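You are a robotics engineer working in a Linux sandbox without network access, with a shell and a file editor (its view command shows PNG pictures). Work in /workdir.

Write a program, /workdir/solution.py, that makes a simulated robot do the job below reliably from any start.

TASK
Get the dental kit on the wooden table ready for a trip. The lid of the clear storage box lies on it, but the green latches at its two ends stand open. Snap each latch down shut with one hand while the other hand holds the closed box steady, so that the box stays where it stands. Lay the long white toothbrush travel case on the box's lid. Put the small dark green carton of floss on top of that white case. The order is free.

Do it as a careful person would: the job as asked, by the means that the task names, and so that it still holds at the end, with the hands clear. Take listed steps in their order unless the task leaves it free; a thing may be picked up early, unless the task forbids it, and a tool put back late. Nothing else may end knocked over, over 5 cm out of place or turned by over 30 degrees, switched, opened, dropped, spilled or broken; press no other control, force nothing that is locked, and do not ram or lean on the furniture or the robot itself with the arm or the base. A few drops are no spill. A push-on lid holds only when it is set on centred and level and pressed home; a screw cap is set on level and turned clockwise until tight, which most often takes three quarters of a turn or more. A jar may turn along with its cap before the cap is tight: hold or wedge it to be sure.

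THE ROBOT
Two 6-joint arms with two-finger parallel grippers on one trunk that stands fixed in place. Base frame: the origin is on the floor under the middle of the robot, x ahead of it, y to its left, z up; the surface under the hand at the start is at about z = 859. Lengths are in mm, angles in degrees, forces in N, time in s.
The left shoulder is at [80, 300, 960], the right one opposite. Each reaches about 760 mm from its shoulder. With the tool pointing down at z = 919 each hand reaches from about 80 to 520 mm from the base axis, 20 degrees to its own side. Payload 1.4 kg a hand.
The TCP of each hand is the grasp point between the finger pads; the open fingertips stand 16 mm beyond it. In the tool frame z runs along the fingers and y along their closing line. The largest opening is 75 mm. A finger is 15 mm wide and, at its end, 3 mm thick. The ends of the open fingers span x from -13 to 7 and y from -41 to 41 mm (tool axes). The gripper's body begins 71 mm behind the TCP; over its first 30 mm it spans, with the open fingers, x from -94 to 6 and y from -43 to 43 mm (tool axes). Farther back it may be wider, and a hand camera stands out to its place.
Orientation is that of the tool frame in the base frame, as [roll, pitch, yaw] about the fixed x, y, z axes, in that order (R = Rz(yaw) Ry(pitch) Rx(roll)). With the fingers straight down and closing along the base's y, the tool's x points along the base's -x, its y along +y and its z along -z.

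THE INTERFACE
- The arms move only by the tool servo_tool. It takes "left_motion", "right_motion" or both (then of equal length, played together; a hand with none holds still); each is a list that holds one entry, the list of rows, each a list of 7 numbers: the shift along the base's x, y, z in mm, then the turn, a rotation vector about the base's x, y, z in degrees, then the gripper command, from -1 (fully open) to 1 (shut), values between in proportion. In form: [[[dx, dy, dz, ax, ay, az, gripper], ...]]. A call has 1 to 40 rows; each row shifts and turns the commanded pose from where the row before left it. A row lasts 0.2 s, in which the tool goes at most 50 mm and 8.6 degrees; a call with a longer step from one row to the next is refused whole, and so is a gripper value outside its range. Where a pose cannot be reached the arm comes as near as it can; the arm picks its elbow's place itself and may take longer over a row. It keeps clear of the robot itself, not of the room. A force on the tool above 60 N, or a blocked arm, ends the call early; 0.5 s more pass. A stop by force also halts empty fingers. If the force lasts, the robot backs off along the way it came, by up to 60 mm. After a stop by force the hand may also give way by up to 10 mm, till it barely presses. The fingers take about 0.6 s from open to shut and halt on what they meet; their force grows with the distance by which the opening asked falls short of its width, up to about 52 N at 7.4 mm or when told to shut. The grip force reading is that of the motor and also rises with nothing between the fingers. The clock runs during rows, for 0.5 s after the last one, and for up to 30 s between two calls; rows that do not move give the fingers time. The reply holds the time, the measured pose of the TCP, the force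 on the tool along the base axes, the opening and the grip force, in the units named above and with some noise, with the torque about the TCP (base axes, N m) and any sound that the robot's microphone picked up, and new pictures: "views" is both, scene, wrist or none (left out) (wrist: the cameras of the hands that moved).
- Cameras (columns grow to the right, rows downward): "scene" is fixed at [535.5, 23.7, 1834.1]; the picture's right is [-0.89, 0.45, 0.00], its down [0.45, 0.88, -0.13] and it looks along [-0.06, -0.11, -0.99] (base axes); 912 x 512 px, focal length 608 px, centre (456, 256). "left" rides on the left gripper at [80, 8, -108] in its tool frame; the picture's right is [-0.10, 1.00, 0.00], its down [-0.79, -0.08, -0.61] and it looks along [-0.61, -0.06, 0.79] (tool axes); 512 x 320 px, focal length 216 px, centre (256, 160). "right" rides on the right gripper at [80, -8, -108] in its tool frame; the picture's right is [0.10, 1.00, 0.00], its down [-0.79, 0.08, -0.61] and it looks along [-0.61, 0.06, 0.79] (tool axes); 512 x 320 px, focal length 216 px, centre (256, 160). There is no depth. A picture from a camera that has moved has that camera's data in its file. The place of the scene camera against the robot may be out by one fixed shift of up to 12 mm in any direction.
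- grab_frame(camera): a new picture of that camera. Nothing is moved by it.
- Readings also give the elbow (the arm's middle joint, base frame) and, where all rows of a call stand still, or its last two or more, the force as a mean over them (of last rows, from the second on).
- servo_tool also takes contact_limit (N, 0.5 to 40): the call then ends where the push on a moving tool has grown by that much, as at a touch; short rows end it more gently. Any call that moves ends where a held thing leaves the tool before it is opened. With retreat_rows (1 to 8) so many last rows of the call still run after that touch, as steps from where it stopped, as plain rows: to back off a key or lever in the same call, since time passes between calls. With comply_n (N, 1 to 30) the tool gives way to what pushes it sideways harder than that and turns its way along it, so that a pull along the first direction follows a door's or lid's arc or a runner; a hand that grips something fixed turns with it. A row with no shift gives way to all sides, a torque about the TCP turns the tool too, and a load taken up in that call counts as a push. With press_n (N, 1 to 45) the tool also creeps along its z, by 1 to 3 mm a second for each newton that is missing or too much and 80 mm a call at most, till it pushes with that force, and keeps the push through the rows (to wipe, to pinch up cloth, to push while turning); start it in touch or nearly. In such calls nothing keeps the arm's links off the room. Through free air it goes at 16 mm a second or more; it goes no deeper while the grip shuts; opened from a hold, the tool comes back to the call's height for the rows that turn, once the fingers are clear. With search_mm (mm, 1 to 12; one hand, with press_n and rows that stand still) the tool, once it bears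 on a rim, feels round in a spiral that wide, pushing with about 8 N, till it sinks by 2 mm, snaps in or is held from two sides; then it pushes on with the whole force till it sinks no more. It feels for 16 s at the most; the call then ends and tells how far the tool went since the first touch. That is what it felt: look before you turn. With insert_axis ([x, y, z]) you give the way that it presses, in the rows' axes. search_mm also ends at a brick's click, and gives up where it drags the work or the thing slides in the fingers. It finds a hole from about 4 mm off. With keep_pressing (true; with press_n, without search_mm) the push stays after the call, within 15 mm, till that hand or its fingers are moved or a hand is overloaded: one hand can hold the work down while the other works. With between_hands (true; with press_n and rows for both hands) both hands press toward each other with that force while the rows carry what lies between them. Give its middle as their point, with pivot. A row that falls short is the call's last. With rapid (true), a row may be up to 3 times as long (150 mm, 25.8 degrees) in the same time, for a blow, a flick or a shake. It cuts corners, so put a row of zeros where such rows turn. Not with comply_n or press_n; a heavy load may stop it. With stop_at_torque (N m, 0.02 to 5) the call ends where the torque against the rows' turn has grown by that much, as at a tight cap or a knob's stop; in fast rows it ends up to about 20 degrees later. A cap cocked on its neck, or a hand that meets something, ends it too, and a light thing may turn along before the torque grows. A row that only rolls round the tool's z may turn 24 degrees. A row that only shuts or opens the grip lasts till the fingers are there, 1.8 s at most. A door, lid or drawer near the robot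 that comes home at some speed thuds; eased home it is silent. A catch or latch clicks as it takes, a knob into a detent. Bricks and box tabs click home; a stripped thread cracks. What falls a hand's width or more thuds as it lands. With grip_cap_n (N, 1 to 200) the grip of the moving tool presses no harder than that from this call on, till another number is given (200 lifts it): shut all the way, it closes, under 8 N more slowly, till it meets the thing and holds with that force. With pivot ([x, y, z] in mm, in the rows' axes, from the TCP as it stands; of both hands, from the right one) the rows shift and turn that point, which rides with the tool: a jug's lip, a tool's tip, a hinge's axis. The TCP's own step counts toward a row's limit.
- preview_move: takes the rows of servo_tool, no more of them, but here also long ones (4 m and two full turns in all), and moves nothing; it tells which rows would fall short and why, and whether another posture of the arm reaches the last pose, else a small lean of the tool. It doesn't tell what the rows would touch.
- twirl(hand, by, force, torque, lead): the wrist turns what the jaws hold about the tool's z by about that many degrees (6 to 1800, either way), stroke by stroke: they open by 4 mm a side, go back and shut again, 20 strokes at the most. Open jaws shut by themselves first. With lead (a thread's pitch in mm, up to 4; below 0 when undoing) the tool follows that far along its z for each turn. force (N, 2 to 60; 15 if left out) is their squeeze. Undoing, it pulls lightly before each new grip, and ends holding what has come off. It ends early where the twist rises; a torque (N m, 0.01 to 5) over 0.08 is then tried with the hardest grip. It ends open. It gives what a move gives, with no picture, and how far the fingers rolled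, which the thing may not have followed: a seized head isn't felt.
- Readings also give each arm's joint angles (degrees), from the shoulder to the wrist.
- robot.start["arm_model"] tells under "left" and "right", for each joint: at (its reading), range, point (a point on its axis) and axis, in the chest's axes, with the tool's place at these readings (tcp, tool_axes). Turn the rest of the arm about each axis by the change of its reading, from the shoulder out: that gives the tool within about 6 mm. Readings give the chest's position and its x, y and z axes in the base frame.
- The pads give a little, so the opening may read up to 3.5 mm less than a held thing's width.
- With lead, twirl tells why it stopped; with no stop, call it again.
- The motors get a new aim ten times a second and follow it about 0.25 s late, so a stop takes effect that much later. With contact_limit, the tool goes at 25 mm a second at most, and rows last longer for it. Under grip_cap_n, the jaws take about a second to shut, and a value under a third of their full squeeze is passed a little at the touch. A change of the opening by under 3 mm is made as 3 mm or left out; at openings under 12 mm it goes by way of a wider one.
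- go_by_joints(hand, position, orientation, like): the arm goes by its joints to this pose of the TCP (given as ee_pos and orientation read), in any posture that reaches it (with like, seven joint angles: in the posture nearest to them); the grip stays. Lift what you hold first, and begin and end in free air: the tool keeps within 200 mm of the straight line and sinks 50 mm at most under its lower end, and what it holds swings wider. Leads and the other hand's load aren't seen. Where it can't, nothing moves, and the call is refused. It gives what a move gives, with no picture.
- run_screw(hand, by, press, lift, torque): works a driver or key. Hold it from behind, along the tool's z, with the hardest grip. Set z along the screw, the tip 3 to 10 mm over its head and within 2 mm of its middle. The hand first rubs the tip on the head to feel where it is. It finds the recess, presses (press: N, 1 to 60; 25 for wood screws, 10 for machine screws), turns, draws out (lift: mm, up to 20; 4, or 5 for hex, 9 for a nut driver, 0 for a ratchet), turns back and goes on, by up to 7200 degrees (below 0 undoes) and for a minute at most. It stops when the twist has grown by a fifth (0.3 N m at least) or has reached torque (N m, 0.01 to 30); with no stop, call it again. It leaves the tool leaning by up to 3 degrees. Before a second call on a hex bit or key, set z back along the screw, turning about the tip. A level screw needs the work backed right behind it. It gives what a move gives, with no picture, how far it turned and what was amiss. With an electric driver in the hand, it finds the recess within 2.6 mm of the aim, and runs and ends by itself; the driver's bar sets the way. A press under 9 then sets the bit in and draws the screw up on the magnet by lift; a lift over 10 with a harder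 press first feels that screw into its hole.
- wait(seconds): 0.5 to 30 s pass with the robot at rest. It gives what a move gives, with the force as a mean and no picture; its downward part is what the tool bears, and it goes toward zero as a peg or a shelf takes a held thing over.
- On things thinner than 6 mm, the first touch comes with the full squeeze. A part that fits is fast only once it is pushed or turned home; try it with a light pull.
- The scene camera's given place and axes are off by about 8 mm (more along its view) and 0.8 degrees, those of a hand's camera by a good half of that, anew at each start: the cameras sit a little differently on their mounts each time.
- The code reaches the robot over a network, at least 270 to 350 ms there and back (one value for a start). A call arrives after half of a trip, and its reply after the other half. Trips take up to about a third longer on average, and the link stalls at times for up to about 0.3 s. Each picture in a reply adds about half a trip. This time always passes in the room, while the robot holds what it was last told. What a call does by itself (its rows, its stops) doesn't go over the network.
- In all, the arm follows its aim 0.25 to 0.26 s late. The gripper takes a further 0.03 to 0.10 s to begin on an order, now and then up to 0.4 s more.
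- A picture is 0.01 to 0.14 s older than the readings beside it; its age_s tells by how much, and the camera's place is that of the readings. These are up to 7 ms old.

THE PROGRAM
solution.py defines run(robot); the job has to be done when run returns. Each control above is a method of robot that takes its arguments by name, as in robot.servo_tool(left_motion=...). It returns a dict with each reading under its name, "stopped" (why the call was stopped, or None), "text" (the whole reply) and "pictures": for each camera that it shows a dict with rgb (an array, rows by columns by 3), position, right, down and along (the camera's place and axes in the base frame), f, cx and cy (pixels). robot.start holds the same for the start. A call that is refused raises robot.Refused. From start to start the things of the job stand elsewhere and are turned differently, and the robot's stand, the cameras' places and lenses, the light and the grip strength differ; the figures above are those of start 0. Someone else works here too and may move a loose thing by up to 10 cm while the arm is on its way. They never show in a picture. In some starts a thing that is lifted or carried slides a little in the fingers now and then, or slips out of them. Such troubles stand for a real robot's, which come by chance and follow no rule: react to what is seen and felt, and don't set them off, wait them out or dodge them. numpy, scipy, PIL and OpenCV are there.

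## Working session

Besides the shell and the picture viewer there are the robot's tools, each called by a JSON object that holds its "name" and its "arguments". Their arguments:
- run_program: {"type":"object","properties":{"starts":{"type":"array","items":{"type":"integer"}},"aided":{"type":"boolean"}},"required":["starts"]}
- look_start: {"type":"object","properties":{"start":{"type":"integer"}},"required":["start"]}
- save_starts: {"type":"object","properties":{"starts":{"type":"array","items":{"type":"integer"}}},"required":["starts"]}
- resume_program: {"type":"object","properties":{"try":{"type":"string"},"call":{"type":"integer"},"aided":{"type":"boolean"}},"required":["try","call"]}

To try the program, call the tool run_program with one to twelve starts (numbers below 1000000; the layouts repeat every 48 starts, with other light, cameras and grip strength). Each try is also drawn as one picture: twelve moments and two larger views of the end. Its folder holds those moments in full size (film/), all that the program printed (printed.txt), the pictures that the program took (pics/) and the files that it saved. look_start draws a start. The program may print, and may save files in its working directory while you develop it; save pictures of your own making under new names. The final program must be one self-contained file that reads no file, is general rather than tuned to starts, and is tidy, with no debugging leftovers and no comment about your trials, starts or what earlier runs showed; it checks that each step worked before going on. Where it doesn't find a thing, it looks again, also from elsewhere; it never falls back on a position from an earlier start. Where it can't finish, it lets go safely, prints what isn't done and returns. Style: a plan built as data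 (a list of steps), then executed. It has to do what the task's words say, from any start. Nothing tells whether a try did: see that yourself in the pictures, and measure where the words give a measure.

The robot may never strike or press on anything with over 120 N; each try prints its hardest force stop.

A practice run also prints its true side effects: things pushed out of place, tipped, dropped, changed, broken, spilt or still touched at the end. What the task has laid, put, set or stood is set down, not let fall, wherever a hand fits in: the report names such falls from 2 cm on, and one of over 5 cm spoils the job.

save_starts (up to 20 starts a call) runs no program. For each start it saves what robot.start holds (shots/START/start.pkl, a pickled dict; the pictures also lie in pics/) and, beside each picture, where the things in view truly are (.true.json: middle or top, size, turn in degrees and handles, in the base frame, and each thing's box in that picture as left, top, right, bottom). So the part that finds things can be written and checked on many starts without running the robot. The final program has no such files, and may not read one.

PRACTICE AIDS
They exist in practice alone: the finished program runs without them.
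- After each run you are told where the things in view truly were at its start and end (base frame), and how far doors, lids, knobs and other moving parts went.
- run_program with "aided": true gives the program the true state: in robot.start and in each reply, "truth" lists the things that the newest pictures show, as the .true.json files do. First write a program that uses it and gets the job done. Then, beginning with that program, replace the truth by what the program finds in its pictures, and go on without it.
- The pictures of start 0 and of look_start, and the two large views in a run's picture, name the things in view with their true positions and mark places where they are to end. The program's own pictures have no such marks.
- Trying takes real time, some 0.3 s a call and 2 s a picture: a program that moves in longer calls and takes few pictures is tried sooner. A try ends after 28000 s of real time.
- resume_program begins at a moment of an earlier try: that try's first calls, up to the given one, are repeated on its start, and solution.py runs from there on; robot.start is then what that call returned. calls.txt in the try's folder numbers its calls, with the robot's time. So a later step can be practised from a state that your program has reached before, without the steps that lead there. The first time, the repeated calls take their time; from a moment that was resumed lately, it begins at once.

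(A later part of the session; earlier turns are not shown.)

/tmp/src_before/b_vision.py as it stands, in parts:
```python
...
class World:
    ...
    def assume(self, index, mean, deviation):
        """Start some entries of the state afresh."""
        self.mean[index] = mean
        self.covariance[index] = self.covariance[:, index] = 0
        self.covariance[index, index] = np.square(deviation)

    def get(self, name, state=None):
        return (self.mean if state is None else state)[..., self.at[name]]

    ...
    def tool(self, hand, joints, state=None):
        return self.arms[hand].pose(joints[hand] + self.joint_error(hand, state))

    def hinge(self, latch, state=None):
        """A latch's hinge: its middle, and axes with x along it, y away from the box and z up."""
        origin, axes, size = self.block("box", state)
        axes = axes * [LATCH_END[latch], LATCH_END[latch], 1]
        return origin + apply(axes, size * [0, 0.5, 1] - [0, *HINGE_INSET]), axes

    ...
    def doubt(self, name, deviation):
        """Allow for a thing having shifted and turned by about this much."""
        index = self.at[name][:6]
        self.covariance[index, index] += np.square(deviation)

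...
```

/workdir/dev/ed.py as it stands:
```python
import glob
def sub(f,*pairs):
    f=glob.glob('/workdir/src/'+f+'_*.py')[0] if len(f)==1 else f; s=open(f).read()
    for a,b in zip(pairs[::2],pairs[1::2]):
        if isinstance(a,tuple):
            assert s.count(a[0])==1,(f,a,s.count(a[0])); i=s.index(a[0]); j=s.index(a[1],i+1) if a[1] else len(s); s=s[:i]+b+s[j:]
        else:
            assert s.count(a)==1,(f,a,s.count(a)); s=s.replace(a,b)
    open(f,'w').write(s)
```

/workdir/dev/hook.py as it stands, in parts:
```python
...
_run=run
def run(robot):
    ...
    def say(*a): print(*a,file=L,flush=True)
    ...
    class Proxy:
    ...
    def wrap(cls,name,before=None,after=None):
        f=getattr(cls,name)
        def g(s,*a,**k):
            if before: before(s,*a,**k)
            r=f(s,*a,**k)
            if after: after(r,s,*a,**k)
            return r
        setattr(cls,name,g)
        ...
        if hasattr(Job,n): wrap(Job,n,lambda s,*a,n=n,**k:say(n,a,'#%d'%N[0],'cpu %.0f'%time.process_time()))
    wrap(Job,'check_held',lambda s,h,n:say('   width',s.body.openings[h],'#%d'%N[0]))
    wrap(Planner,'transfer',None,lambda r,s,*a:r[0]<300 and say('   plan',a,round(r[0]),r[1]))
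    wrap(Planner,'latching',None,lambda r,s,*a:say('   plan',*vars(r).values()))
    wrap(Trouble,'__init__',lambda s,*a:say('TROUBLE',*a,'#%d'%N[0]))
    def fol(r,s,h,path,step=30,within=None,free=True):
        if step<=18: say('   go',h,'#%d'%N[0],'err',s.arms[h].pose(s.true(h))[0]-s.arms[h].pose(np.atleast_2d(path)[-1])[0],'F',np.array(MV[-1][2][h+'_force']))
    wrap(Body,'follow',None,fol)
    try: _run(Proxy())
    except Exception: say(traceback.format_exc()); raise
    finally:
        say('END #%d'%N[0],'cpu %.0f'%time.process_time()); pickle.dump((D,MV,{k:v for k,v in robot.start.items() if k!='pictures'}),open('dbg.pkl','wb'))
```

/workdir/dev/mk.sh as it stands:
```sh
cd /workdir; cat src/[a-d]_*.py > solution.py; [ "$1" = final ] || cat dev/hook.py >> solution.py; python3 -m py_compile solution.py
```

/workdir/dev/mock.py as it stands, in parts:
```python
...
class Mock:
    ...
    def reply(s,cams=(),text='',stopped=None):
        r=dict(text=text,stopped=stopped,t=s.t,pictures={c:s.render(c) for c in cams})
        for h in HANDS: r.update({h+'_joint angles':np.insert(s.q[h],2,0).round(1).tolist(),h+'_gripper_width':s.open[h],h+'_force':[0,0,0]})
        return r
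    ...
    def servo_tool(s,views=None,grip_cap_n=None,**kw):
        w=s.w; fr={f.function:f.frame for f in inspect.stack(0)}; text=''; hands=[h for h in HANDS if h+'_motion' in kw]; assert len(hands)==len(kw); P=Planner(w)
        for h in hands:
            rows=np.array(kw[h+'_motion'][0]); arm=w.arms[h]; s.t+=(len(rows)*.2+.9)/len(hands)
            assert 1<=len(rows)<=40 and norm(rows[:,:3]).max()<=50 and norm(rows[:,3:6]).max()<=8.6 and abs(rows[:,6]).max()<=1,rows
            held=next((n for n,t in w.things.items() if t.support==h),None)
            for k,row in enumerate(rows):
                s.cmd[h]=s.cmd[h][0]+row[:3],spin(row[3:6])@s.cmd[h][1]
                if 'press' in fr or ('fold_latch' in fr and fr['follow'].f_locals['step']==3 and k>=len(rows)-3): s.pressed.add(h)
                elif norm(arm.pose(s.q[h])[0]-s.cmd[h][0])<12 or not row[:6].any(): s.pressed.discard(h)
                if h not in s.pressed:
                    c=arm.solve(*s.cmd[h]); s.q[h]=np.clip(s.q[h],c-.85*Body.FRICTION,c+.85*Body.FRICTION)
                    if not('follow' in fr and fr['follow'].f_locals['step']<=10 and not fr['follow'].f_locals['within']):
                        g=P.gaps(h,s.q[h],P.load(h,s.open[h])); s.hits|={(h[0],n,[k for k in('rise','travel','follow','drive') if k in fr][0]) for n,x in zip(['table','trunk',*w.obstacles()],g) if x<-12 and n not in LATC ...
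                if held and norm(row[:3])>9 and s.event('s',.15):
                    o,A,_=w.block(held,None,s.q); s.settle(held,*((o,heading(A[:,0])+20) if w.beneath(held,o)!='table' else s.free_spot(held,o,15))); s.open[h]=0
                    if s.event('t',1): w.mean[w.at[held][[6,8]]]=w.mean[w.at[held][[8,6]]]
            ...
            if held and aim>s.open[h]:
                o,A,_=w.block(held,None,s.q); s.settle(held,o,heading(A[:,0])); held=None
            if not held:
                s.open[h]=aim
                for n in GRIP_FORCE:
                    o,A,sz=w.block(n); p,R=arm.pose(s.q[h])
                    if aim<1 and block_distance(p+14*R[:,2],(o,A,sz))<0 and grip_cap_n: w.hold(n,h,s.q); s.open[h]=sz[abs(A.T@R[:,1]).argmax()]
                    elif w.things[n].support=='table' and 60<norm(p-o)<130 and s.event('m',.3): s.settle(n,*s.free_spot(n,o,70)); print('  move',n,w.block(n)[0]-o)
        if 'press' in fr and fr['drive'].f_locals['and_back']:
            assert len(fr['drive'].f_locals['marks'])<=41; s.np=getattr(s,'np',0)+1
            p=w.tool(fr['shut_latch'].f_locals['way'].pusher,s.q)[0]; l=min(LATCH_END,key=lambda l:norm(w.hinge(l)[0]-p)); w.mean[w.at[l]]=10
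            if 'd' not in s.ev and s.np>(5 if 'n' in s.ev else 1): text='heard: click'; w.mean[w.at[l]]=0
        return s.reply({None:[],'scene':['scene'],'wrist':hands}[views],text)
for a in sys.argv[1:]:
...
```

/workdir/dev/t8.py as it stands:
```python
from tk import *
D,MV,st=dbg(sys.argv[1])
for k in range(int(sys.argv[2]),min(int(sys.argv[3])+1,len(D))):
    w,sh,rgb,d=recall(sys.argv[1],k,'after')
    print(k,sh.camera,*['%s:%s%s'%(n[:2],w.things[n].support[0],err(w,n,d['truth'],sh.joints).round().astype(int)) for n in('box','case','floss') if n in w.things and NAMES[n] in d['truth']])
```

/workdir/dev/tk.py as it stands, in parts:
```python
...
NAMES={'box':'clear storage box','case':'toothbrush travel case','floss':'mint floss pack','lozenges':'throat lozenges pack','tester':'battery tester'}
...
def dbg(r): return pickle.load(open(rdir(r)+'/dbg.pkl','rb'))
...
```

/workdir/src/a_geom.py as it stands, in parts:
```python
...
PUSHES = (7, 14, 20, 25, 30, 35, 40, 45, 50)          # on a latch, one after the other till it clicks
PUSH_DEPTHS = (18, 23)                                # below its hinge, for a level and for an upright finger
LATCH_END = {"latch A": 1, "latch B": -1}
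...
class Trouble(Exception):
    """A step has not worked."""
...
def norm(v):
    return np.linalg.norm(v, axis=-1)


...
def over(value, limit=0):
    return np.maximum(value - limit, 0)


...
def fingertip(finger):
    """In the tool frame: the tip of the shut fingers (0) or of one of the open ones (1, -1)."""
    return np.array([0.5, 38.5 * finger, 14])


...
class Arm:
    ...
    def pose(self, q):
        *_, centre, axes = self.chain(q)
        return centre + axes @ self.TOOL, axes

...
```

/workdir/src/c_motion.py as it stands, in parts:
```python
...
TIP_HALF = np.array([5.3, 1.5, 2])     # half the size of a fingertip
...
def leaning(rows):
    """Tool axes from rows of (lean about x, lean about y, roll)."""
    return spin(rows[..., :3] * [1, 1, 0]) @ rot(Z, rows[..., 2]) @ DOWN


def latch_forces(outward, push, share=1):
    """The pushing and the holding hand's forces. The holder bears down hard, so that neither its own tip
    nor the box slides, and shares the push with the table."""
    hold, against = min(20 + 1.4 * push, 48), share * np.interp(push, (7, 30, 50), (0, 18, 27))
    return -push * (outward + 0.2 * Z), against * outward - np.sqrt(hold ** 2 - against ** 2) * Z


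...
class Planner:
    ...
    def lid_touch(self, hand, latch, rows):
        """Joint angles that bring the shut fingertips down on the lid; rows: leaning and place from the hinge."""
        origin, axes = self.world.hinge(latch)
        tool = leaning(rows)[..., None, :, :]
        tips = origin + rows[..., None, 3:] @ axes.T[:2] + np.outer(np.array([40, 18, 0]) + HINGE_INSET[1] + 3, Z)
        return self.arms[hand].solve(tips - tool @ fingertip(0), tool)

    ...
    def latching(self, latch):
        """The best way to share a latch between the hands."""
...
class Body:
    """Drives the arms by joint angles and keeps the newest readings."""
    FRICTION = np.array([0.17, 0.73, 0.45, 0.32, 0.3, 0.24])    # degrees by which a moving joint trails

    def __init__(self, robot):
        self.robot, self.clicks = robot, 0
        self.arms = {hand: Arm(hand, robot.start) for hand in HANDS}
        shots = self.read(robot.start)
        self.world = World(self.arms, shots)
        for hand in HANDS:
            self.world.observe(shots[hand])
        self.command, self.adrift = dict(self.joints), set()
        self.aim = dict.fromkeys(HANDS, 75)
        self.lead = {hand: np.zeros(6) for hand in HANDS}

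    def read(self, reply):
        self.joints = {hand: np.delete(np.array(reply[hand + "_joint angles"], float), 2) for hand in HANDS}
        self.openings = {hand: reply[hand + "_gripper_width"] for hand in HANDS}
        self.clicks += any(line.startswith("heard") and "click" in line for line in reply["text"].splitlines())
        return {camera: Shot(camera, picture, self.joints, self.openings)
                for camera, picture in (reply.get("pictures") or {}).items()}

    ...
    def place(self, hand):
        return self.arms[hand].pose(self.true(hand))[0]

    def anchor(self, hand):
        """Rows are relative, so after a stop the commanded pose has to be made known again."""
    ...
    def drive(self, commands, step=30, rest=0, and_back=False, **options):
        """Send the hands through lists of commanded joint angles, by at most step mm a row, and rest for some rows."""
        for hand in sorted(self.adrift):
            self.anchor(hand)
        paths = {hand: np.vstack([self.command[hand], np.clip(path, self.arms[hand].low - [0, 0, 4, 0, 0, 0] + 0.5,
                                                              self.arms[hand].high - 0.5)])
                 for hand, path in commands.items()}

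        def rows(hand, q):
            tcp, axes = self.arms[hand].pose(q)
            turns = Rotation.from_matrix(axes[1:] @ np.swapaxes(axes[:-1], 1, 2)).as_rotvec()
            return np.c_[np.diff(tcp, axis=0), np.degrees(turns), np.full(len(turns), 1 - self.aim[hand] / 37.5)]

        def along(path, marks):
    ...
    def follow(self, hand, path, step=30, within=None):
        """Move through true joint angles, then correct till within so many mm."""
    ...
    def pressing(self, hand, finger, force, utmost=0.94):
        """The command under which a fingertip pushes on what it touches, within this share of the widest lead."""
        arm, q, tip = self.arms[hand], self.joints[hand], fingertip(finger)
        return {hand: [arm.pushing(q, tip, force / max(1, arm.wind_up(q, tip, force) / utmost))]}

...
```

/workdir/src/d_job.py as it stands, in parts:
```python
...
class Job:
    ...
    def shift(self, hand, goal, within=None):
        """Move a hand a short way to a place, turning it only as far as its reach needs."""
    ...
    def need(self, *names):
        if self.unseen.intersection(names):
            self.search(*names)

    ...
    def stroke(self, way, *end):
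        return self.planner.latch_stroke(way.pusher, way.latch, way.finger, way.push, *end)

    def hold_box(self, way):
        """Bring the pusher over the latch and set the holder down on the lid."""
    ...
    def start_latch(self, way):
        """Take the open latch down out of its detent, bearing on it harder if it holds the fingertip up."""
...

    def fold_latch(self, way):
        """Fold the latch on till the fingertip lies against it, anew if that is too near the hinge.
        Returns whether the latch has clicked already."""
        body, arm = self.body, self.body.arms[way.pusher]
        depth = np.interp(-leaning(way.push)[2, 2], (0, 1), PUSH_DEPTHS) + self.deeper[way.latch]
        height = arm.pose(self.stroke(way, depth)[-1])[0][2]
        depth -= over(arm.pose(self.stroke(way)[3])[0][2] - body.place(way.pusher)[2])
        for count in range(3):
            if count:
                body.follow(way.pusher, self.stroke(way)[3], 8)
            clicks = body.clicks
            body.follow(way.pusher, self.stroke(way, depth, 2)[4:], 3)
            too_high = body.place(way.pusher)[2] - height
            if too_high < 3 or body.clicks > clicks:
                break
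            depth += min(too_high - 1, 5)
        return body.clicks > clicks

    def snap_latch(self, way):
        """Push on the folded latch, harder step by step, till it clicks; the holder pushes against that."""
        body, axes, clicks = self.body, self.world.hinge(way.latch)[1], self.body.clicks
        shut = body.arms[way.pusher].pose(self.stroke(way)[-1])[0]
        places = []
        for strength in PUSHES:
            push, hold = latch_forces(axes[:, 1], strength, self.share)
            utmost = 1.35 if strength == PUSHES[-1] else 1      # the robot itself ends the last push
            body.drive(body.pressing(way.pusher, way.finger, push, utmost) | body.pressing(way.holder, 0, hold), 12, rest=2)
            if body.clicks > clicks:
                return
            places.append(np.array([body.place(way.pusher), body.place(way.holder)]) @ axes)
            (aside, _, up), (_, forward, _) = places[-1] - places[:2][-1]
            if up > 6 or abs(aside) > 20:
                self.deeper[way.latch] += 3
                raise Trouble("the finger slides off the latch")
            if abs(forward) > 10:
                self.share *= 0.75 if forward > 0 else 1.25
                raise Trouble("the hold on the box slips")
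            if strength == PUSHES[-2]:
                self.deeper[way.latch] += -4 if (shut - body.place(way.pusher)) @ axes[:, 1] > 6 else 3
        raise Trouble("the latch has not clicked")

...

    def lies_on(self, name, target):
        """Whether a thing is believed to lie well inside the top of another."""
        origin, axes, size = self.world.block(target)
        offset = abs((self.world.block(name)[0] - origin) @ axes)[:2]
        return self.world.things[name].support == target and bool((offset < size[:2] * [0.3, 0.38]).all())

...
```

```bash
cd /workdir/dev && python3 - <<'E'
from ed import sub
sub('c',
"self.robot, self.clicks = robot, 0","self.robot, self.clicked = robot, False",
"self.clicks += any(","self.clicked |= any(",
'''            self.anchor(hand)
        paths =''','''            self.anchor(hand)
        self.clicked = False
        paths =''',
'''"""Drives the arms by joint angles and keeps the newest readings."""''','''"""Drives the arms by joint angles; keeps the newest readings, and whether the last move made a click."""''')
sub('d',
('    def fold_latch','    def lies_on'),
'''    def fold_latch(self, way):
        """Fold the latch on till the fingertip lies against it, anew if that is too near the hinge."""
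        body, arm = self.body, self.body.arms[way.pusher]
        depth = np.interp(-leaning(way.push)[2, 2], (0, 1), PUSH_DEPTHS) + self.deeper[way.latch]
        height = arm.pose(self.stroke(way, depth)[-1])[0][2]
        depth -= over(arm.pose(self.stroke(way)[3])[0][2] - body.place(way.pusher)[2])
        for count in range(3):
            if count:
                body.follow(way.pusher, self.stroke(way)[3], 8)
            body.follow(way.pusher, self.stroke(way, depth, 2)[4:], 3)
            too_high = body.place(way.pusher)[2] - height
            if too_high < 3 or body.clicked:
                return
            depth += min(too_high - 1, 5)

    def snap_latch(self, way):
        """Push on the folded latch, harder step by step, till it clicks; the holder pushes against that."""
        body, axes = self.body, self.world.hinge(way.latch)[1]
        shut = body.arms[way.pusher].pose(self.stroke(way)[-1])[0]
        places = []
        for strength in PUSHES:
            push, hold = latch_forces(axes[:, 1], strength, self.share)
            utmost = 1.35 if strength == PUSHES[-1] else 1      # the robot itself ends the last push
            try:
                body.drive(body.pressing(way.pusher, way.finger, push, utmost) | body.pressing(way.holder, 0, hold), 12, 2)
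            except Trouble:
                if not body.clicked:
                    raise
            if body.clicked:
                return
            places.append(np.array([body.place(way.pusher), body.place(way.holder)]) @ axes)
            (aside, _, up), (_, forward, _) = places[-1] - places[:2][-1]
            if up > 6 or abs(aside) > 20:
                self.deeper[way.latch] += 3
                raise Trouble("the finger slides off the latch")
            if abs(forward) > 10:
                self.share *= 0.75 if forward > 0 else 1.25
                raise Trouble("the hold on the box slips")
            if strength == PUSHES[-2]:
                self.deeper[way.latch] += -4 if (shut - body.place(way.pusher)) @ axes[:, 1] > 6 else 3
        raise Trouble("the latch has not clicked")

    def leave_latch(self, way):
        """Ease off with both hands; take the pusher out and up, farther out if the latch catches it; let the box go."""
        body, outward = self.body, self.world.hinge(way.latch)[1][:, 1]
        body.drive(body.pressing(way.pusher, way.finger, 0 * Z) | body.pressing(way.holder, 0, -16 * Z), 20)
        touch = body.arms[way.pusher].pose(self.stroke(way)[-1])[0]
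        for room in (12 if way.latch in self.done else 22, 30, 42):
            self.shift(way.pusher, touch + room * outward, within=4)
            self.shift(way.pusher, touch + room * outward + 60 * Z)
            if body.place(way.pusher)[2] > touch[2] + 42:
                break
        body.follow(way.holder, self.planner.lid_touch(way.holder, way.latch, way.hold)[::-1], 15)
        self.world.doubt("box", (2, 2, 0, 0, 0, 1))

    def shut_latch(self, latch):
        """One hand holds the box by its lid while the other folds the latch down and pushes till it clicks."""
        world = self.world
        if latch in self.done:
            return
        self.need("box")
        way = self.planner.latching(latch)
        self.hold_box(way)
        try:
            self.start_latch(way)
            self.fold_latch(way)
            if not self.body.clicked:
                self.snap_latch(way)
            self.done.add(latch)
        finally:
            world.assume(world.at[latch], *((0, 2) if latch in self.done else (30, 30)))
            self.leave_latch(way)

''')
sub('mock.py',
"if 'press' in fr or ('fold_latch'","if ('follow' not in fr and 'fingers' not in fr and 'shoot' not in fr and 'shut_latch' in fr) or ('fold_latch'",
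("        if 'press' in fr and fr['drive']","        return s.reply({None"),
'''        if 'snap_latch' in fr:
            s.np=getattr(s,'np',0)+1
            p=w.tool(fr['shut_latch'].f_locals['way'].pusher,s.q)[0]; l=min(LATCH_END,key=lambda l:norm(w.hinge(l)[0]-p)); w.mean[w.at[l]]=10
            if 'd' not in s.ev and s.np>(12 if 'n' in s.ev else 2): text='heard: click'; w.mean[w.at[l]]=0
''')
sub('hook.py',"    try: _run(Proxy())",
'''    WAY=[None]
    def sn(s,way): WAY[0]=way
    wrap(Job,'snap_latch',sn)
    def lv(s,way): WAY[0]=None
    wrap(Job,'leave_latch',lv)
    def rd(r,s,reply):
        way=WAY[0]
        if way:
            o,A=s.world.hinge(way.latch); out=[]
            for h,f in((way.pusher,way.finger),(way.holder,0)):
                p,R=s.world.tool(h,s.joints); out+=[(p+R@(fingertip(f)-(h==way.pusher)*TIP_HALF*np.tanh(4*A[:,1]@R))-o)@A,(np.array(reply[h+'_force'])@A).round().astype(int)]
            say('   push #%d'%N[0],*out)
    wrap(Body,'read',None,rd)
    try: _run(Proxy())''')
E
cd .. && sh dev/mk.sh && cd dev && (python3 mock.py 3:n & python3 mock.py 11; wait); grep push /tmp/mock/3:n/log.txt | head -20
```

```text
== 11
  | [0.0, 0.0] | ('box', array([-2., -7.])) | ('case', array([0., 6.])) |  | t198 cpu37
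== 3:n
  | [0.0, 0.0] | ('box', array([4., 6.])) | ('case', array([ 1., -1.])) |  | t269 cpu47 | the latch has not clicked #38
   push #30 [ -1.9  12.2 -17.9] [0 0 0] [  -2.8 -194.5    7.9] [0 0 0]
   push #31 [ -1.9  12.2 -17.9] [0 0 0] [  -2.8 -194.5    7.9] [0 0 0]
   push #32 [ -1.9  12.2 -17.9] [0 0 0] [  -2.8 -194.5    7.9] [0 0 0]
   push #33 [ -1.9  12.2 -17.9] [0 0 0] [  -2.8 -194.5    7.9] [0 0 0]
   push #34 [ -1.9  12.2 -17.9] [0 0 0] [  -2.8 -194.5    7.9] [0 0 0]
   push #35 [ -1.9  12.2 -17.9] [0 0 0] [  -2.8 -194.5    7.9] [0 0 0]
   push #36 [ -1.9  12.2 -17.9] [0 0 0] [  -2.8 -194.5    7.9] [0 0 0]
   push #37 [ -1.9  12.2 -17.9] [0 0 0] [  -2.8 -194.5    7.9] [0 0 0]
   push #38 [ -1.9  12.2 -17.9] [0 0 0] [  -2.8 -194.5    7.9] [0 0 0]
   push #63 [ -1.4  11.3 -21.1] [0 0 0] [  -2.7 -200.2    7.4] [0 0 0]
   push #64 [ -1.4  11.3 -21.1] [0 0 0] [  -2.7 -200.2    7.4] [0 0 0]
   push #65 [ -1.4  11.3 -21.1] [0 0 0] [  -2.7 -200.2    7.4] [0 0 0]
   push #66 [ -1.4  11.3 -21.1] [0 0 0] [  -2.7 -200.2    7.4] [0 0 0]
   push #85 [  0.1  11.1 -21.4] [0 0 0] [  11.9 -126.6    7.1] [0 0 0]
```

```bash
cd /workdir/dev && sed -n '/^put (.case/,$p' ../runs/022_start73/log.txt | cut -c1-200
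```

```text
put ('case', 'box') #51 cpu 23
   plan ('right', 'case', 'box', 1) 54 [-44.7  -0.7   0.8 -18.6 -31.9   2.6 -22.4]
   18 observe #55 right [['case']] [1.1 0.8 0.3] fi 99/89/0 bo 73/46/0 te!55/56/1 te!55/56/1 te!55/56/1 te!55/56/1 te!55/56/1 ca!45/87/11 ca!45/87/11 ca!45/87/11 ca!45/87/11 ca!45/87/11 ca 59/91/1 
   plan ('right', 'case', 'box', 1) 54 [-45.1  -0.7  -3.3 -23.7 -17.4   9.1 -23.5]
   19 observe #58 right [['case']] [-0.2  1.5 -0.2] fi 99/89/0 bo 72/53/1 te!57/55/1 te!57/55/1 te!57/55/1 te!53/55/1 te!57/55/1 ca!46/88/2 ca!46/88/2 ca!46/88/2 ca!46/88/2 ca!46/88/2 ca 70/91/2 
   plan ('right', 'case', 'box', 1) 52 [-45.1  -1.1  -1.7 -15.2 -20.1  15.6 -26. ]
   20 observe #61 right [['case']] [ 0.6 -0.1  0.3] fi 99/89/0 bo 70/47/1 bo 68/48/0 bo 68/48/0 bo 73/47/1 bo 70/47/1 lo 94/81/0 te!50/58/1 te!50/58/1 te!50/58/1 te!50/58/1 te!50/58/1 ca!55/90/1 ca!55
   plan ('right', 'case', 'box', 1) 55 [-45.1  -1.5  -2.4  -3.  -30.8  -8.5 -20.7]
   21 observe #64 right [['case']] [ 0.1 -0.7  0.1] fi 99/89/0 bo 73/46/1 te 59/59/1 te 59/59/1 te 59/59/1 te 59/59/1 te 59/59/1 ca 70/91/0 ca 70/91/0 ca 70/91/0 ca 68/91/0 ca 70/91/0 ca 100/91/1 
TROUBLE the case does not stay in one place #64
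make_safe () #64 cpu 36
   go right #66 err [0.5 1.9 1.7] F [ 0.9  0.  -1.4]
put ('case', 'box') #67 cpu 36
search ('case', 'box') #67 cpu 36
   22 observe #68 scene [{'tester', 'box', 'case', 'floss', 'lozenges'}]  bo 64/75/1 bo 59/76/1 lo 77/74/0 lo 77/75/0 fl 100/82/0 fl 98/81/0 ca 100/94/1 ca 100/95/0 te 100/72/0 te 100/72/0 
   plan ('right', 'case', 'box', 1) 52 [-45.1  -0.9  -1.9 -15.8 -19.8   5.8 -25.1]
   23 observe #71 right [['case']] [ 0.8 -0.8  1.1] fi 99/89/0 bo 79/50/0 lo 100/78/2 te!53/59/0 te!53/59/0 te!53/59/0 te!53/59/0 te!53/59/0 ca 88/73/1 ca 93/74/0 
   go right #72 err [ 1.   0.2 -1.5] F [-2.   0.1 -0.2]
   24 observe #73 right [['case']] [-1.  -0.4 -1.2] fi 99/90/0 bo 86/63/0 ca 80/72/1 ca 88/68/1 
   go right #76 err [ 0.1 -0.7  0. ] F [0.8 0.5 2.5]
   25 observe #77 right [['case']] [-0.5  0.7 -0.7] fi 70/78/0 fi 70/78/0 fi 70/78/0 fi 70/78/0 fi 70/78/0 bo 100/86/0 ca 77/62/1 ca!50/71/0 
   width 51.0 #78
   go right #79 err [-2.7 -0.9 -1.5] F [-2.2  1.1 -3. ]
   width 51.0 #79
   26 observe #80 scene [['box']]  bo!54/76/1 bo 60/80/1 lo 73/75/0 fl 96/82/0 ca 100/81/1 te 100/72/0 
   width 51.0 #81
   27 observe #82 right [['case']] [ 4.  -4.  -5.3] fl 84/58/7 ca 60/44/0 ca!33/48/0 ca!33/47/0 ca!33/48/0 ca 70/44/0 ca!55/70/1 
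   go right #85 err [ -0.3  -0.4 -10.8] F [9.3 3.1 2. ]
   28 observe #86 right [['case']] [-1.7  2.7  1.5] fl 90/62/1 ca!36/37/0 ca!40/37/0 ca!38/37/0 ca!36/37/0 ca!38/37/0 ca!36/64/1 
   width 51.0 #86
   go right #87 err [ 1.1 -0.6  2.7] F [7.3 1.8 2.9]
   width 50.8 #87
release ('right', 'case', 'box') #87 cpu 42
   go right #89 err [ 0.5  0.7 -2. ] F [ 0.4  0.9 -0.3]
search ('case', 'box') #89 cpu 42
   29 observe #91 scene [{'tester', 'box', 'case', 'floss', 'lozenges'}]  bo 62/81/0 bo 67/81/0 lo 77/74/0 lo 77/75/0 fl 96/84/0 fl 96/83/0 ca 100/94/1 ca 100/95/0 te 100/72/0 te 100/73/0 
put ('floss', 'case') #91 cpu 43
   plan ('left', 'floss', 'case', 0) 26 [-45.7  -0.6  -1.2  -5.2   0.   26.7  -8.1]
   plan ('left', 'floss', 'case', 1) 57 [-45.7  -7.6 -12.5  -4.6   0.   24.3 -67.6]
   plan ('left', 'floss', 'case', 3) 34 [-45.7   7.6   4.3   0.    0.   10.8  57.5]
   30 observe #94 left [['floss']] [-0.3 -1.5  0.5] fi 97/90/0 bo 79/88/0 lo 63/71/1 lo 63/71/1 lo 63/71/1 lo 63/71/1 lo 63/71/1 ca!49/76/0 ca!49/76/0 ca!49/76/0 ca!49/76/0 ca!43/76/0 fl 100/74/0 fl 1
   go left #96 err [ 0.6 -0.6 -0. ] F [-2.5  1.   0.3]
   31 observe #97 left [['floss']] [-0.1 -0.6  0. ] fi 96/91/0 bo 73/72/1 lo 72/77/1 lo 72/77/1 lo 72/77/1 lo 72/77/1 lo 72/77/1 ca 71/74/0 ca 71/74/0 ca 71/74/0 ca 71/74/0 ca 71/74/0 fl 100/72/0 fl 1
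   go left #99 err [ 0.3  0.2 -0.8] F [-3.4  1.2  0.1]
   32 observe #100 left [['floss']] [ 0.2 -0.6  0.1] fi 97/92/0 bo 84/89/1 lo 100/81/0 fl 66/76/0 fl 66/76/0 fl 66/76/0 fl 66/76/0 fl 66/76/0 fl 66/76/0 
   #101 None ['heard: crack']
   width 40.0 #101
   go left #102 err [-1.1  1.3  0.5] F [ 3.7 -1.  -0.1]
   width 40.0 #102
   33 observe #103 scene [['case']]  bo 64/81/0 lo 75/76/0 te 100/72/0 ca 100/95/0 ca 100/95/0 
   width 38.8 #104
   34 observe #105 left [['floss']] [ 2.3  3.8 -2.6] bo 100/93/0 ca 61/59/4 ca 60/59/4 ca 61/59/4 ca 62/59/4 ca 61/59/4 fl 79/83/2 fl 81/78/0 
   go left #108 err [ 0.5 -0.3  2.8] F [ 7.3 -3.2  1.4]
   35 observe #109 left [['floss']] [-0.5 -1.5  2.7] ca!29/31/6 ca!48/31/7 ca!18/30/6 ca!46/31/6 ca!34/24/0 fl 86/81/1 fl 83/80/0 
   width 38.8 #109
   go left #110 err [-0.2 -0.5  4.2] F [ 1.4 -0.9  2.1]
   width 38.8 #110
release ('left', 'floss', 'case') #110 cpu 51
   go left #112 err [ 0.1 -0.2 -1. ] F [ 6.2 -2.2  2.1]
search ('floss', 'case') #112 cpu 51
   36 observe #114 scene [{'tester', 'box', 'case', 'floss', 'lozenges'}]  bo 66/80/0 bo 98/83/1 lo 80/76/0 lo 79/76/0 fl 70/74/0 fl 68/74/0 ca 93/90/0 ca 93/90/0 te 100/73/0 te 100/73/0 
withdraw () #114 cpu 52
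search ('box', 'case', 'floss') #114 cpu 52
   37 observe #115 scene [{'tester', 'box', 'case', 'floss', 'lozenges'}]  bo 90/83/0 bo 100/84/0 lo 75/76/0 lo 75/76/0 fl 68/74/0 fl 68/74/0 ca 95/90/0 ca 95/90/0 te 100/73/0 te 100/73/0 
   38 find #116 scene ['box']  bo 100/84/1 bo 100/77/0 True
END #116 cpu 53
```

```bash
cd /workdir/dev && sed -n '/^put (.floss/,$p' ../runs/022_start57/log.txt | cut -c1-200 | head -50
```

```text
put ('floss', 'case') #130 cpu 47
   plan ('left', 'floss', 'case', 0) 36 [ -40.4    5.7    8.1    1.     0.     3.8 -155. ]
   plan ('left', 'floss', 'case', 1) 49 [-33.  -13.5  -5.4  -1.1   0.   12.3 188.5]
   plan ('left', 'floss', 'case', 2) 35 [  30.7   -5.9    6.7    7.3    0.    28.9 -178.7]
   34 observe #133 left [['floss']] [-0.2 -1.4  5.1] lo 93/66/1 fl 91/79/2 fl 100/81/0 
   go left #135 err [ 0.3 -0.9 -0.3] F [-6.8 -1.8  0.3]
   35 observe #136 left [['floss']] [-0.4  0.7 -0.3] lo 73/66/0 fl 100/86/1 fl 100/86/1 
   go left #139 err [-0.5 -1.1  0.4] F [-6.9 -1.6 -1.8]
   36 observe #140 left [['floss']] [-0.5  0.  -0.5] lo 71/71/0 lo 71/71/0 lo 71/71/0 lo 71/71/0 lo 71/71/0 fl 89/87/1 fl 93/87/1 
   width 45.5 #141
   go left #142 err [-2.2 -1.3 -4.3] F [-0.8 -0.2 -1.5]
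   width 45.5 #142
   37 observe #143 scene [['case']]  bo 99/78/0 lo 95/83/0 te 86/74/0 ca 98/97/0 ca 98/97/0 
   width 45.5 #144
   38 observe #145 left [['floss']] [ 0.1 -0.7 -4. ] bo 91/53/1 ca 81/89/1 te 83/80/2 fl 100/81/7 fl 100/82/3 
   go left #148 err [ 0.1  0.2 -0.3] F [-0.2 -0.1 -2.1]
   39 observe #149 left [['floss']] [ 0.5  0.7 -0. ] bo 90/54/1 ca 93/90/0 te 84/73/1 fl 100/81/1 fl 100/81/0 
   width 45.5 #149
   go left #150 err [-1.5 -0.9  2. ] F [1.3 0.3 1. ]
   width 45.5 #150
release ('left', 'floss', 'case') #150 cpu 54
   go left #152 err [-0.2 -3.4  0.6] F [-2.2  0.6 -2.1]
search ('floss', 'case') #152 cpu 54
   40 observe #154 scene [{'floss', 'case', 'tester', 'lozenges', 'box'}]  bo 100/78/0 bo 100/76/0 lo 95/84/0 lo 95/84/0 fl 88/88/0 fl 88/88/0 ca 95/94/0 ca 96/94/0 te 80/72/0 te 86/73/0 
withdraw () #154 cpu 55
search ('box', 'case', 'floss') #154 cpu 55
   41 observe #155 scene [{'floss', 'case', 'tester', 'lozenges', 'box'}]  bo 100/78/0 bo 100/77/0 lo 95/84/0 lo 95/84/0 fl 88/88/0 fl 88/88/0 ca 95/94/0 ca 96/94/0 te 79/72/0 te 86/73/0 
   42 find #156 scene ['box']  bo 100/80/0 bo 100/80/0 True
survey () #156 cpu 56
search ('box', 'case', 'floss') #156 cpu 56
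   43 observe #157 scene [{'floss', 'case', 'tester', 'lozenges', 'box'}]  bo 99/78/0 bo 99/79/0 lo 95/84/0 lo 95/84/0 fl 88/87/0 fl 88/87/0 ca 95/94/0 ca 96/94/0 te 86/73/0 te 88/73/0 
   44 observe #159 left [['floss']] [ 0.5 -0.7 -1.4] bo 99/62/2 ca 88/99/0 te 73/71/1 fl 100/79/0 fl 100/79/0 
   45 observe #161 left [['floss']] [-1.7 -0.6  1.9] bo 68/75/1 bo 68/75/1 bo 68/75/1 bo 68/75/1 bo 68/75/1 lo 91/75/1 ca 100/99/1 te!5/21/0 te!5/21/0 te!5/21/0 te!5/21/0 fl 100/82/1 fl 100/82/0 
   46 observe #164 right [['floss']] [ 0.6  1.2 -2.3] fi 99/90/0 bo 100/73/0 lo 100/83/1 ca 74/74/1 fl 93/81/6 fl 93/81/1 
   47 observe #166 right [['floss']] [-0.   0.6 -1.7] fi 93/90/0 bo 85/75/1 lo 91/82/0 ca 60/54/1 ca 60/54/1 ca 60/54/1 ca 60/54/1 ca 60/54/1 te!34/45/0 te!34/45/0 te!34/45/0 te!34/45/0 te!34/45/0 fl 
shut_latch ('latch A',) #167 cpu 59
   plan latch A left right 0 [-36.1 -27.7  91.3   0.6] [  52.5  -15.9   -6.2  -27.  -156.3]
   48 observe #171 left [['box']] [1.2 0.8 0.1] bo 91/83/0 bo 96/85/0 lo 94/68/0 fl 100/75/0 ca 97/99/0 
   49 observe #173 right [] [-3.3  4.3  0.8] fl 100/57/6 te 61/69/0 te 58/69/0 te 61/69/0 te 61/69/0 te 61/69/0 
   go left #174 err [ 0.6 -0.9 -0.9] F [0.4 1.1 2.5]
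   50 observe #175 left [] [ 0.1  0.4 -0.1] bo 90/86/0 fl 100/75/0 ca 58/98/0 ca 58/98/0 ca 58/98/0 ca 58/98/0 ca 58/98/0 
   go right #176 err [-2.1  1.4 -3.4] F [9.2 1.6 0.3]
   go left #179 err [ 1.4 -1.5 -0.6] F [6.2 1.1 0.2]
   go left #180 err [-1.1  0.4 -2.2] F [0.7 0.  1.9]
   go left #181 err [-3.4  3.8 -4.7] F [-8.1  3.6  1.1]
TROUBLE the finger has slid off the latch #182
   go left #185 err [-1.1 -0.9 -1.1] F [-0.2  1.3 -2. ]
   go left #186 err [-1.   0.5  0.6] F [-0.5 -0.3 -1.8]
   go right #187 err [-0.2  0.8  1.6] F [-13.2  -1.6  -2.3]
make_safe () #187 cpu 67
```

```bash
cd /workdir/dev && cat show.py; python3 show.py 3 1 after 022:73/18,19,20,30,31,32,34,35; python3 t8.py 022:73 17 37 | cut -c1-220; python3 - <<'E'
from tk import *
for r in('022:73','022:57'):
    D,MV,st=dbg(r)
    for k in (0,len(D)//2,-1): print(r,D[k]['truth'].get(NAMES['floss']))
    for n,kw,x in MV:
        if kw.get('grip_cap_n')==9: print(n,{k:v for k,v in x.items() if 'gr' in k})
E
```

```text
from tk import *
# show.py cols scale redo|after|before run/k,k,k ...
cols,k,mode=int(sys.argv[1]),float(sys.argv[2]),sys.argv[3]; tiles=[]
for a in sys.argv[4:]:
    r,ks=a.split('/')
    for i in map(int,ks.split(',')):
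        w,sh,rgb,d=recall(r,i,'after' if mode=='after' else 'before')
        if mode=='redo':
            f0=w.fit; o=[]
            def fit(n,s,*a):
                f=f0(n,s,*a)
                if f: o.append('%s%s%.0f/%.0f/%.0f'%(n[:2],' ' if f.good() else '!',f.share*100,f.cover*100,f.surprise))
                return f
            w.fit=fit; w.observe(sh,*d['args']) if d['kind']=='observe' else w.find(d['args'][0],sh); print(r,i,*o)
        kk=k*1.5 if sh.camera=='scene' else k
        im=cv2.resize(rgb,None,fx=kk,fy=kk,interpolation=cv2.INTER_CUBIC) if mode=='raw' else dots(w,sh,draw(w,sh,rgb,kk),('box','case','floss'),kk)
        if sh.camera=='scene':
            c=(w.project(w.block('box')[0][None] if 'box' in w.things else np.array([[520,0,860.]]),sh)[0][0]*kk).astype(int); W,H=int(512*k),int(320*k)
            x=np.clip(c[0]-W//2,0,im.shape[1]-W); y=np.clip(c[1]-H//2,0,im.shape[0]-H); im=im[y:y+H,x:x+W]
        tiles.append(label(im,f'{r}/{i} {sh.camera}'))
sheet(tiles,cols)
17 right bo:t[13 -1  6  0] ca:t[ 7 -2 -1  0] fl:t[ 8 -2  0 -1]
18 right bo:t[14 -2  5  0] ca:t[71 10 -1  0] fl:t[ 8 -2 -1 -1]
19 right bo:t[14 -1  5  0] ca:t[45  7 -1  0] fl:t[ 8 -1 -1 -1]
20 right bo:t[14 -1  5  0] ca:t[27  2 -2  0] fl:t[ 8 -1 -1 -1]
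21 right bo:t[15 -2  5  0] ca:t[10 -3 -2  0] fl:t[ 8 -2 -1 -1]
22 scene bo:t[14 -3  4  0] ca:t[ 8 -3 -2  0] fl:t[ 9 -2 -2 -1]
23 right bo:t[15 -3  5  0] ca:t[ 8 -3 -1  0] fl:t[ 8 -2 -1 -1]
24 right bo:t[15 -3  4 -1] ca:t[ 5 -4 -2  0] fl:t[ 8 -2 -2 -1]
25 right bo:t[15 -3  4 -1] ca:t[ 5 -4 -2  0] fl:t[ 9 -2 -2 -1]
26 scene bo:t[14 -1  4  0] ca:r[ 7 -4 -2  0] fl:t[ 9 -2 -2 -1]
27 right bo:t[14 -1  4  0] ca:r[ 8 -3  1  0] fl:t[ 9 -2 -2  0]
28 right bo:t[15 -1  4  0] ca:r[10 -2 -1  0] fl:t[ 9 -2 -2  0]
29 scene bo:t[15 -2  4  0] ca:b[ 9 -2 -2  0] fl:t[10 -3 -3 -1]
30 left bo:t[15 -1  4  0] ca:b[ 9 -2 -2  0] fl:t[10 -2 -2 -1]
31 left bo:t[15 -1  4  0] ca:b[ 9 -1 -1  0] fl:t[10 -2 -2 -1]
32 left bo:t[15 -1  5  0] ca:b[ 9 -1 -1  0] fl:t[10 -1 -2 -1]
33 scene bo:t[15 -1  5  0] ca:b[ 9 -1 -1  0] fl:l[ 8 -3 -1  0]
34 left bo:t[15 -1  4  0] ca:b[ 9 -2 -1  0] fl:l[ 5 -2 -4  1]
35 left bo:t[15 -1  4  0] ca:b[ 9 -2 -1  0] fl:l[10 -1 -3  1]
36 scene bo:t[16 -2  4  0] ca:b[ 8 -1 -1  0] fl:c[11  1 -1  0]
37 scene bo:t[15 -2  4  0] ca:b[ 8 -1 -1  0] fl:c[11  1 -1  0]
022:73 {'name': 'mint floss pack', 'centre': [480.0, 143.0, 865.0], 'size': [46.0, 30.0, 19.0], 'yaw': 75.0, 'tilt': 0, 'foot_top_z': [855.0, 874.0]}
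022:73 {'name': 'mint floss pack', 'centre': [480.0, 143.0, 865.0], 'size': [46.0, 30.0, 19.0], 'yaw': 75.0, 'tilt': 0, 'foot_top_z': [855.0, 874.0]}
022:73 {'name': 'mint floss pack', 'centre': [587.0, 1.0, 979.0], 'size': [46.0, 30.0, 19.0], 'yaw': 62.0, 'tilt': 0, 'foot_top_z': [970.0, 989.0]}
101 {'left_gripper_width': 40.0, 'left_grasp_force': 7.2, 'right_gripper_width': 72.8, 'right_grasp_force': 0.0}
022:57 {'name': 'mint floss pack', 'centre': [579.0, 294.0, 866.0], 'size': [46.0, 30.0, 20.0], 'yaw': 3.0, 'tilt': 0, 'foot_top_z': [857.0, 876.0]}
022:57 {'name': 'mint floss pack', 'centre': [579.0, 294.0, 866.0], 'size': [46.0, 30.0, 20.0], 'yaw': 3.0, 'tilt': 0, 'foot_top_z': [857.0, 876.0]}
022:57 {'name': 'mint floss pack', 'centre': [504.0, 61.0, 986.0], 'size': [46.0, 30.0, 20.0], 'yaw': 13.0, 'tilt': 90, 'foot_top_z': [971.0, 1001.0]}
141 {'left_gripper_width': 45.5, 'left_grasp_force': 8.8, 'right_gripper_width': 72.4, 'right_grasp_force': 0.1}
263 {'left_gripper_width': 0.0, 'left_grasp_force': 38.1, 'right_gripper_width': 19.2, 'right_grasp_force': 12.7}
```

View /workdir/dev/z.png

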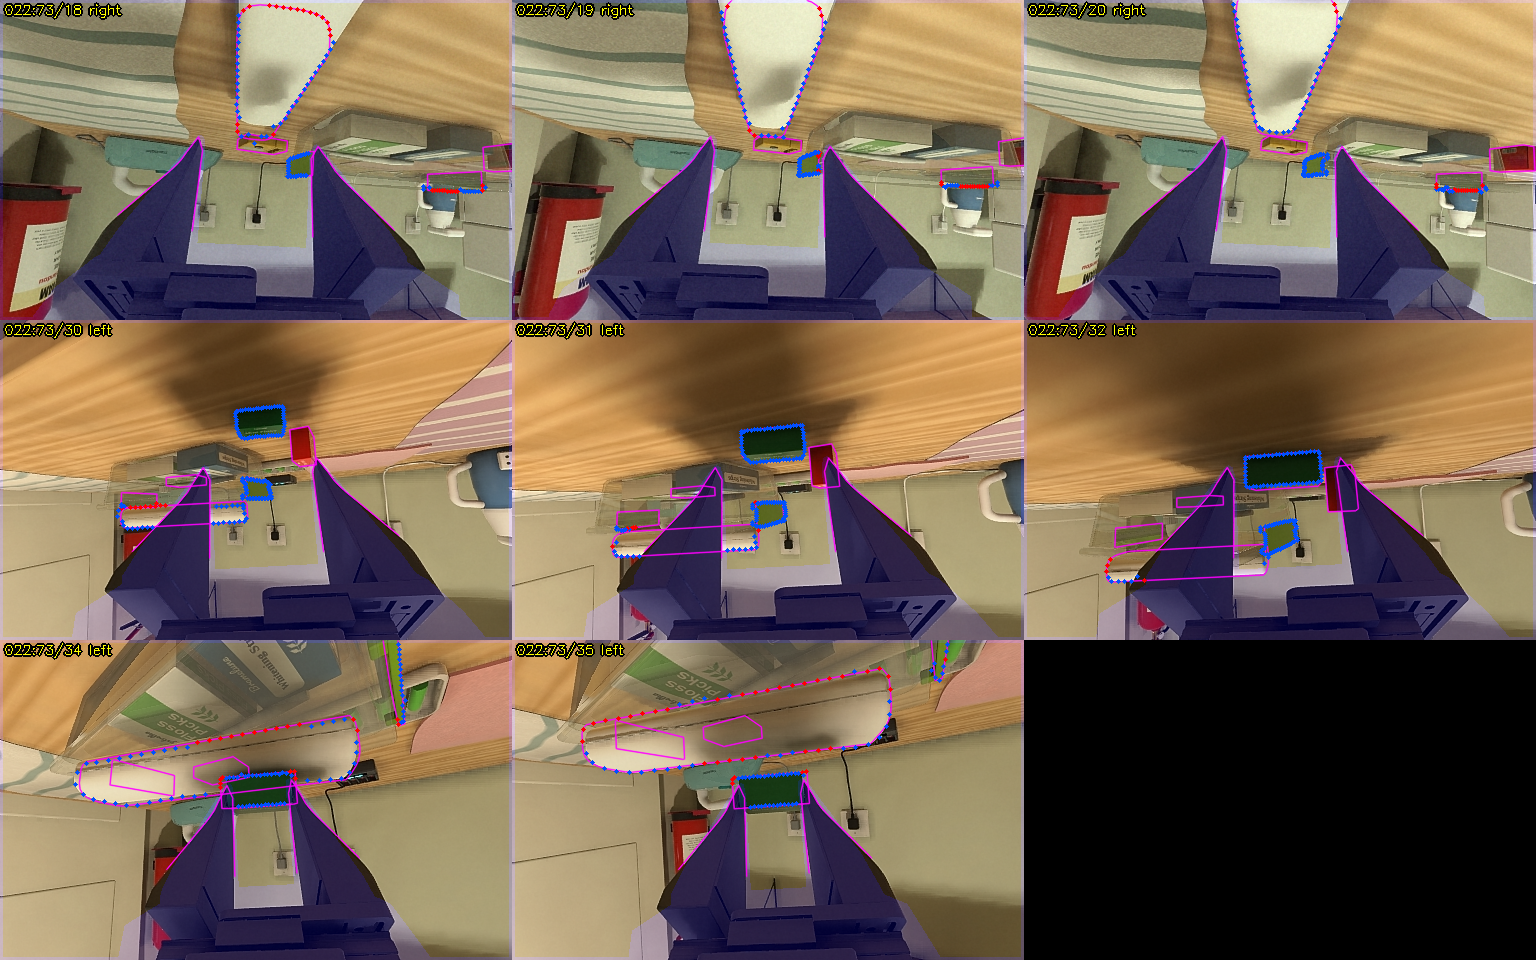

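```bash
cd /workdir && cat > solution.py <<'E'
def run(robot):
    for cap in (3,5,7,9,11,13,15,17,19,22,25,30,35):
        r=robot.servo_tool(left_motion=[[[0,0,0,0,0,0,1]]*4],grip_cap_n=cap)
        print(cap,r['left_gripper_width'],r['left_grasp_force'],round(r['t'],1),[l for l in r['text'].splitlines() if l.startswith('heard')])
        if 'crack' in r['text']: break
E
```

```text
(no output)
```

{"name": "resume_program", "arguments": {"try": "022_start73", "call": 100}}

```text
start 73: the program ran to its end; ended at 272 s after 4 calls; force stops 0; side effects: green pack broken; green pack is still touched; picture: runs/030_start73/film.png
truly, at the start (base frame, mm): clear storage box middle [596.0, -39.0, 890.0], turned -176.0 degrees; clear box front latch middle [592.0, 102.0, 937.0], turned to 90.0 degrees (shut 0.0, open 90.0); clear box back latch middle [611.0, -180.0, 937.0], turned to 90.0 degrees (shut 0.0, open 90.0); toothbrush travel case middle [551.0, -255.0, 872.0], turned -79.0 degrees; clear box lid middle [596.0, -39.0, 931.0], turned -176.0 degrees; mint floss pack middle [480.0, 143.0, 865.0], turned 75.0 degrees; throat lozenges pack middle [563.0, 172.0, 875.0], turned -179.0 degrees; guest towel middle [626.0, -483.0, 856.0], its own corners [[365.0, -333.0, 856.0], [367.0, -625.0, 859.0], [869.0, -625.0, 856.0], [867.0, -334.0, 857.0]], 100% lying open; floss picks box middle [599.0, -79.0, 874.0], turned -176.0 degrees; whitening strips box middle [577.0, 30.0, 874.0], turned -176.0 degrees; cotton scarf middle [597.0, 566.0, 856.0], its own corners [[336.0, 813.0, 856.0], [356.0, 316.0, 858.0], [855.0, 323.0, 856.0], [835.0, 819.0, 856.0]], 100% lying open; toothbrush middle [627.0, -49.0, 898.0], turned -176.0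 degrees; battery tester button middle [751.0, -193.0, 875.0], slid to -0.0 (shut 0.0, open 2.0); rechargeable battery middle [734.0, 126.0, 866.0], turned -93.0 degrees; battery tester middle [768.0, -180.0, 866.0], turned -97.0 degrees; rechargeable battery middle [735.0, 95.0, 866.0], turned -89.0 degrees
truly, at the end (base frame, mm): clear storage box middle [597.0, -39.0, 890.0], turned -176.0 degrees; clear box front latch middle [593.0, 94.0, 919.0], turned to -0.0 degrees (shut 0.0, open 90.0); clear box back latch middle [611.0, -172.0, 919.0], turned to 0.0 degrees (shut 0.0, open 90.0); toothbrush travel case middle [578.0, -27.0, 953.0], turned -19.0 degrees; clear box lid middle [597.0, -39.0, 931.0], turned -176.0 degrees; mint floss pack middle [482.0, 142.0, 865.0], turned 72.0 degrees; throat lozenges pack middle [563.0, 172.0, 875.0], turned -179.0 degrees; whitening strips box middle [577.0, 30.0, 874.0], turned -176.0 degrees; toothbrush middle [628.0, -49.0, 898.0], turned -176.0 degrees; floss picks box middle [600.0, -79.0, 874.0], turned -176.0 degrees; rechargeable battery middle [734.0, 126.0, 866.0], turned -93.0 degrees; rechargeable battery middle [735.0, 95.0, 866.0], turned -89.0 degrees; rechargeable battery middle [736.0, 64.0, 866.0], turned -85.0 degrees; battery dish middle [736.0, 48.0, 864.0], turned -89.0 degrees; rechargeable battery middle [736.0, 33.0, 866.0], turned -93.0 degrees; rechargeable battery middle [737.0, 2.0, 866.0], turned -89.0 degrees
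truly, parts that move: clear box front latch turns from 0 (shut) to 90 (open) degrees: 90 at the start, -0 to 90 on the way, -0 at the end; clear box back latch turns from 0 (shut) to 90 (open) degrees: 90 at the start, -0 to 90 on the way, 0 at the end; battery tester button slides from 0 (shut) to 2 (open) mm: -0 at the start, -0 to -0 on the way, -0 at the end
3 44.0 4.7 266.3 []
5 44.0 5.3 267.9 []
7 44.0 4.8 269.6 []
9 38.6 6.9 271.7 ['heard: crack']
```

```bash
cd /workdir && cat > solution.py <<'E'
def run(robot):
    for cap in (7,12,16,20,25,30,40,200):
        r=robot.servo_tool(right_motion=[[[0,0,0,0,0,0,1]]*4],grip_cap_n=cap)
        print(cap,r['right_gripper_width'],r['right_grasp_force'],round(r['t'],1),[l for l in r['text'].splitlines() if l.startswith('heard')])
        if 'crack' in r['text']: break
E
```

```text
(no output)
```

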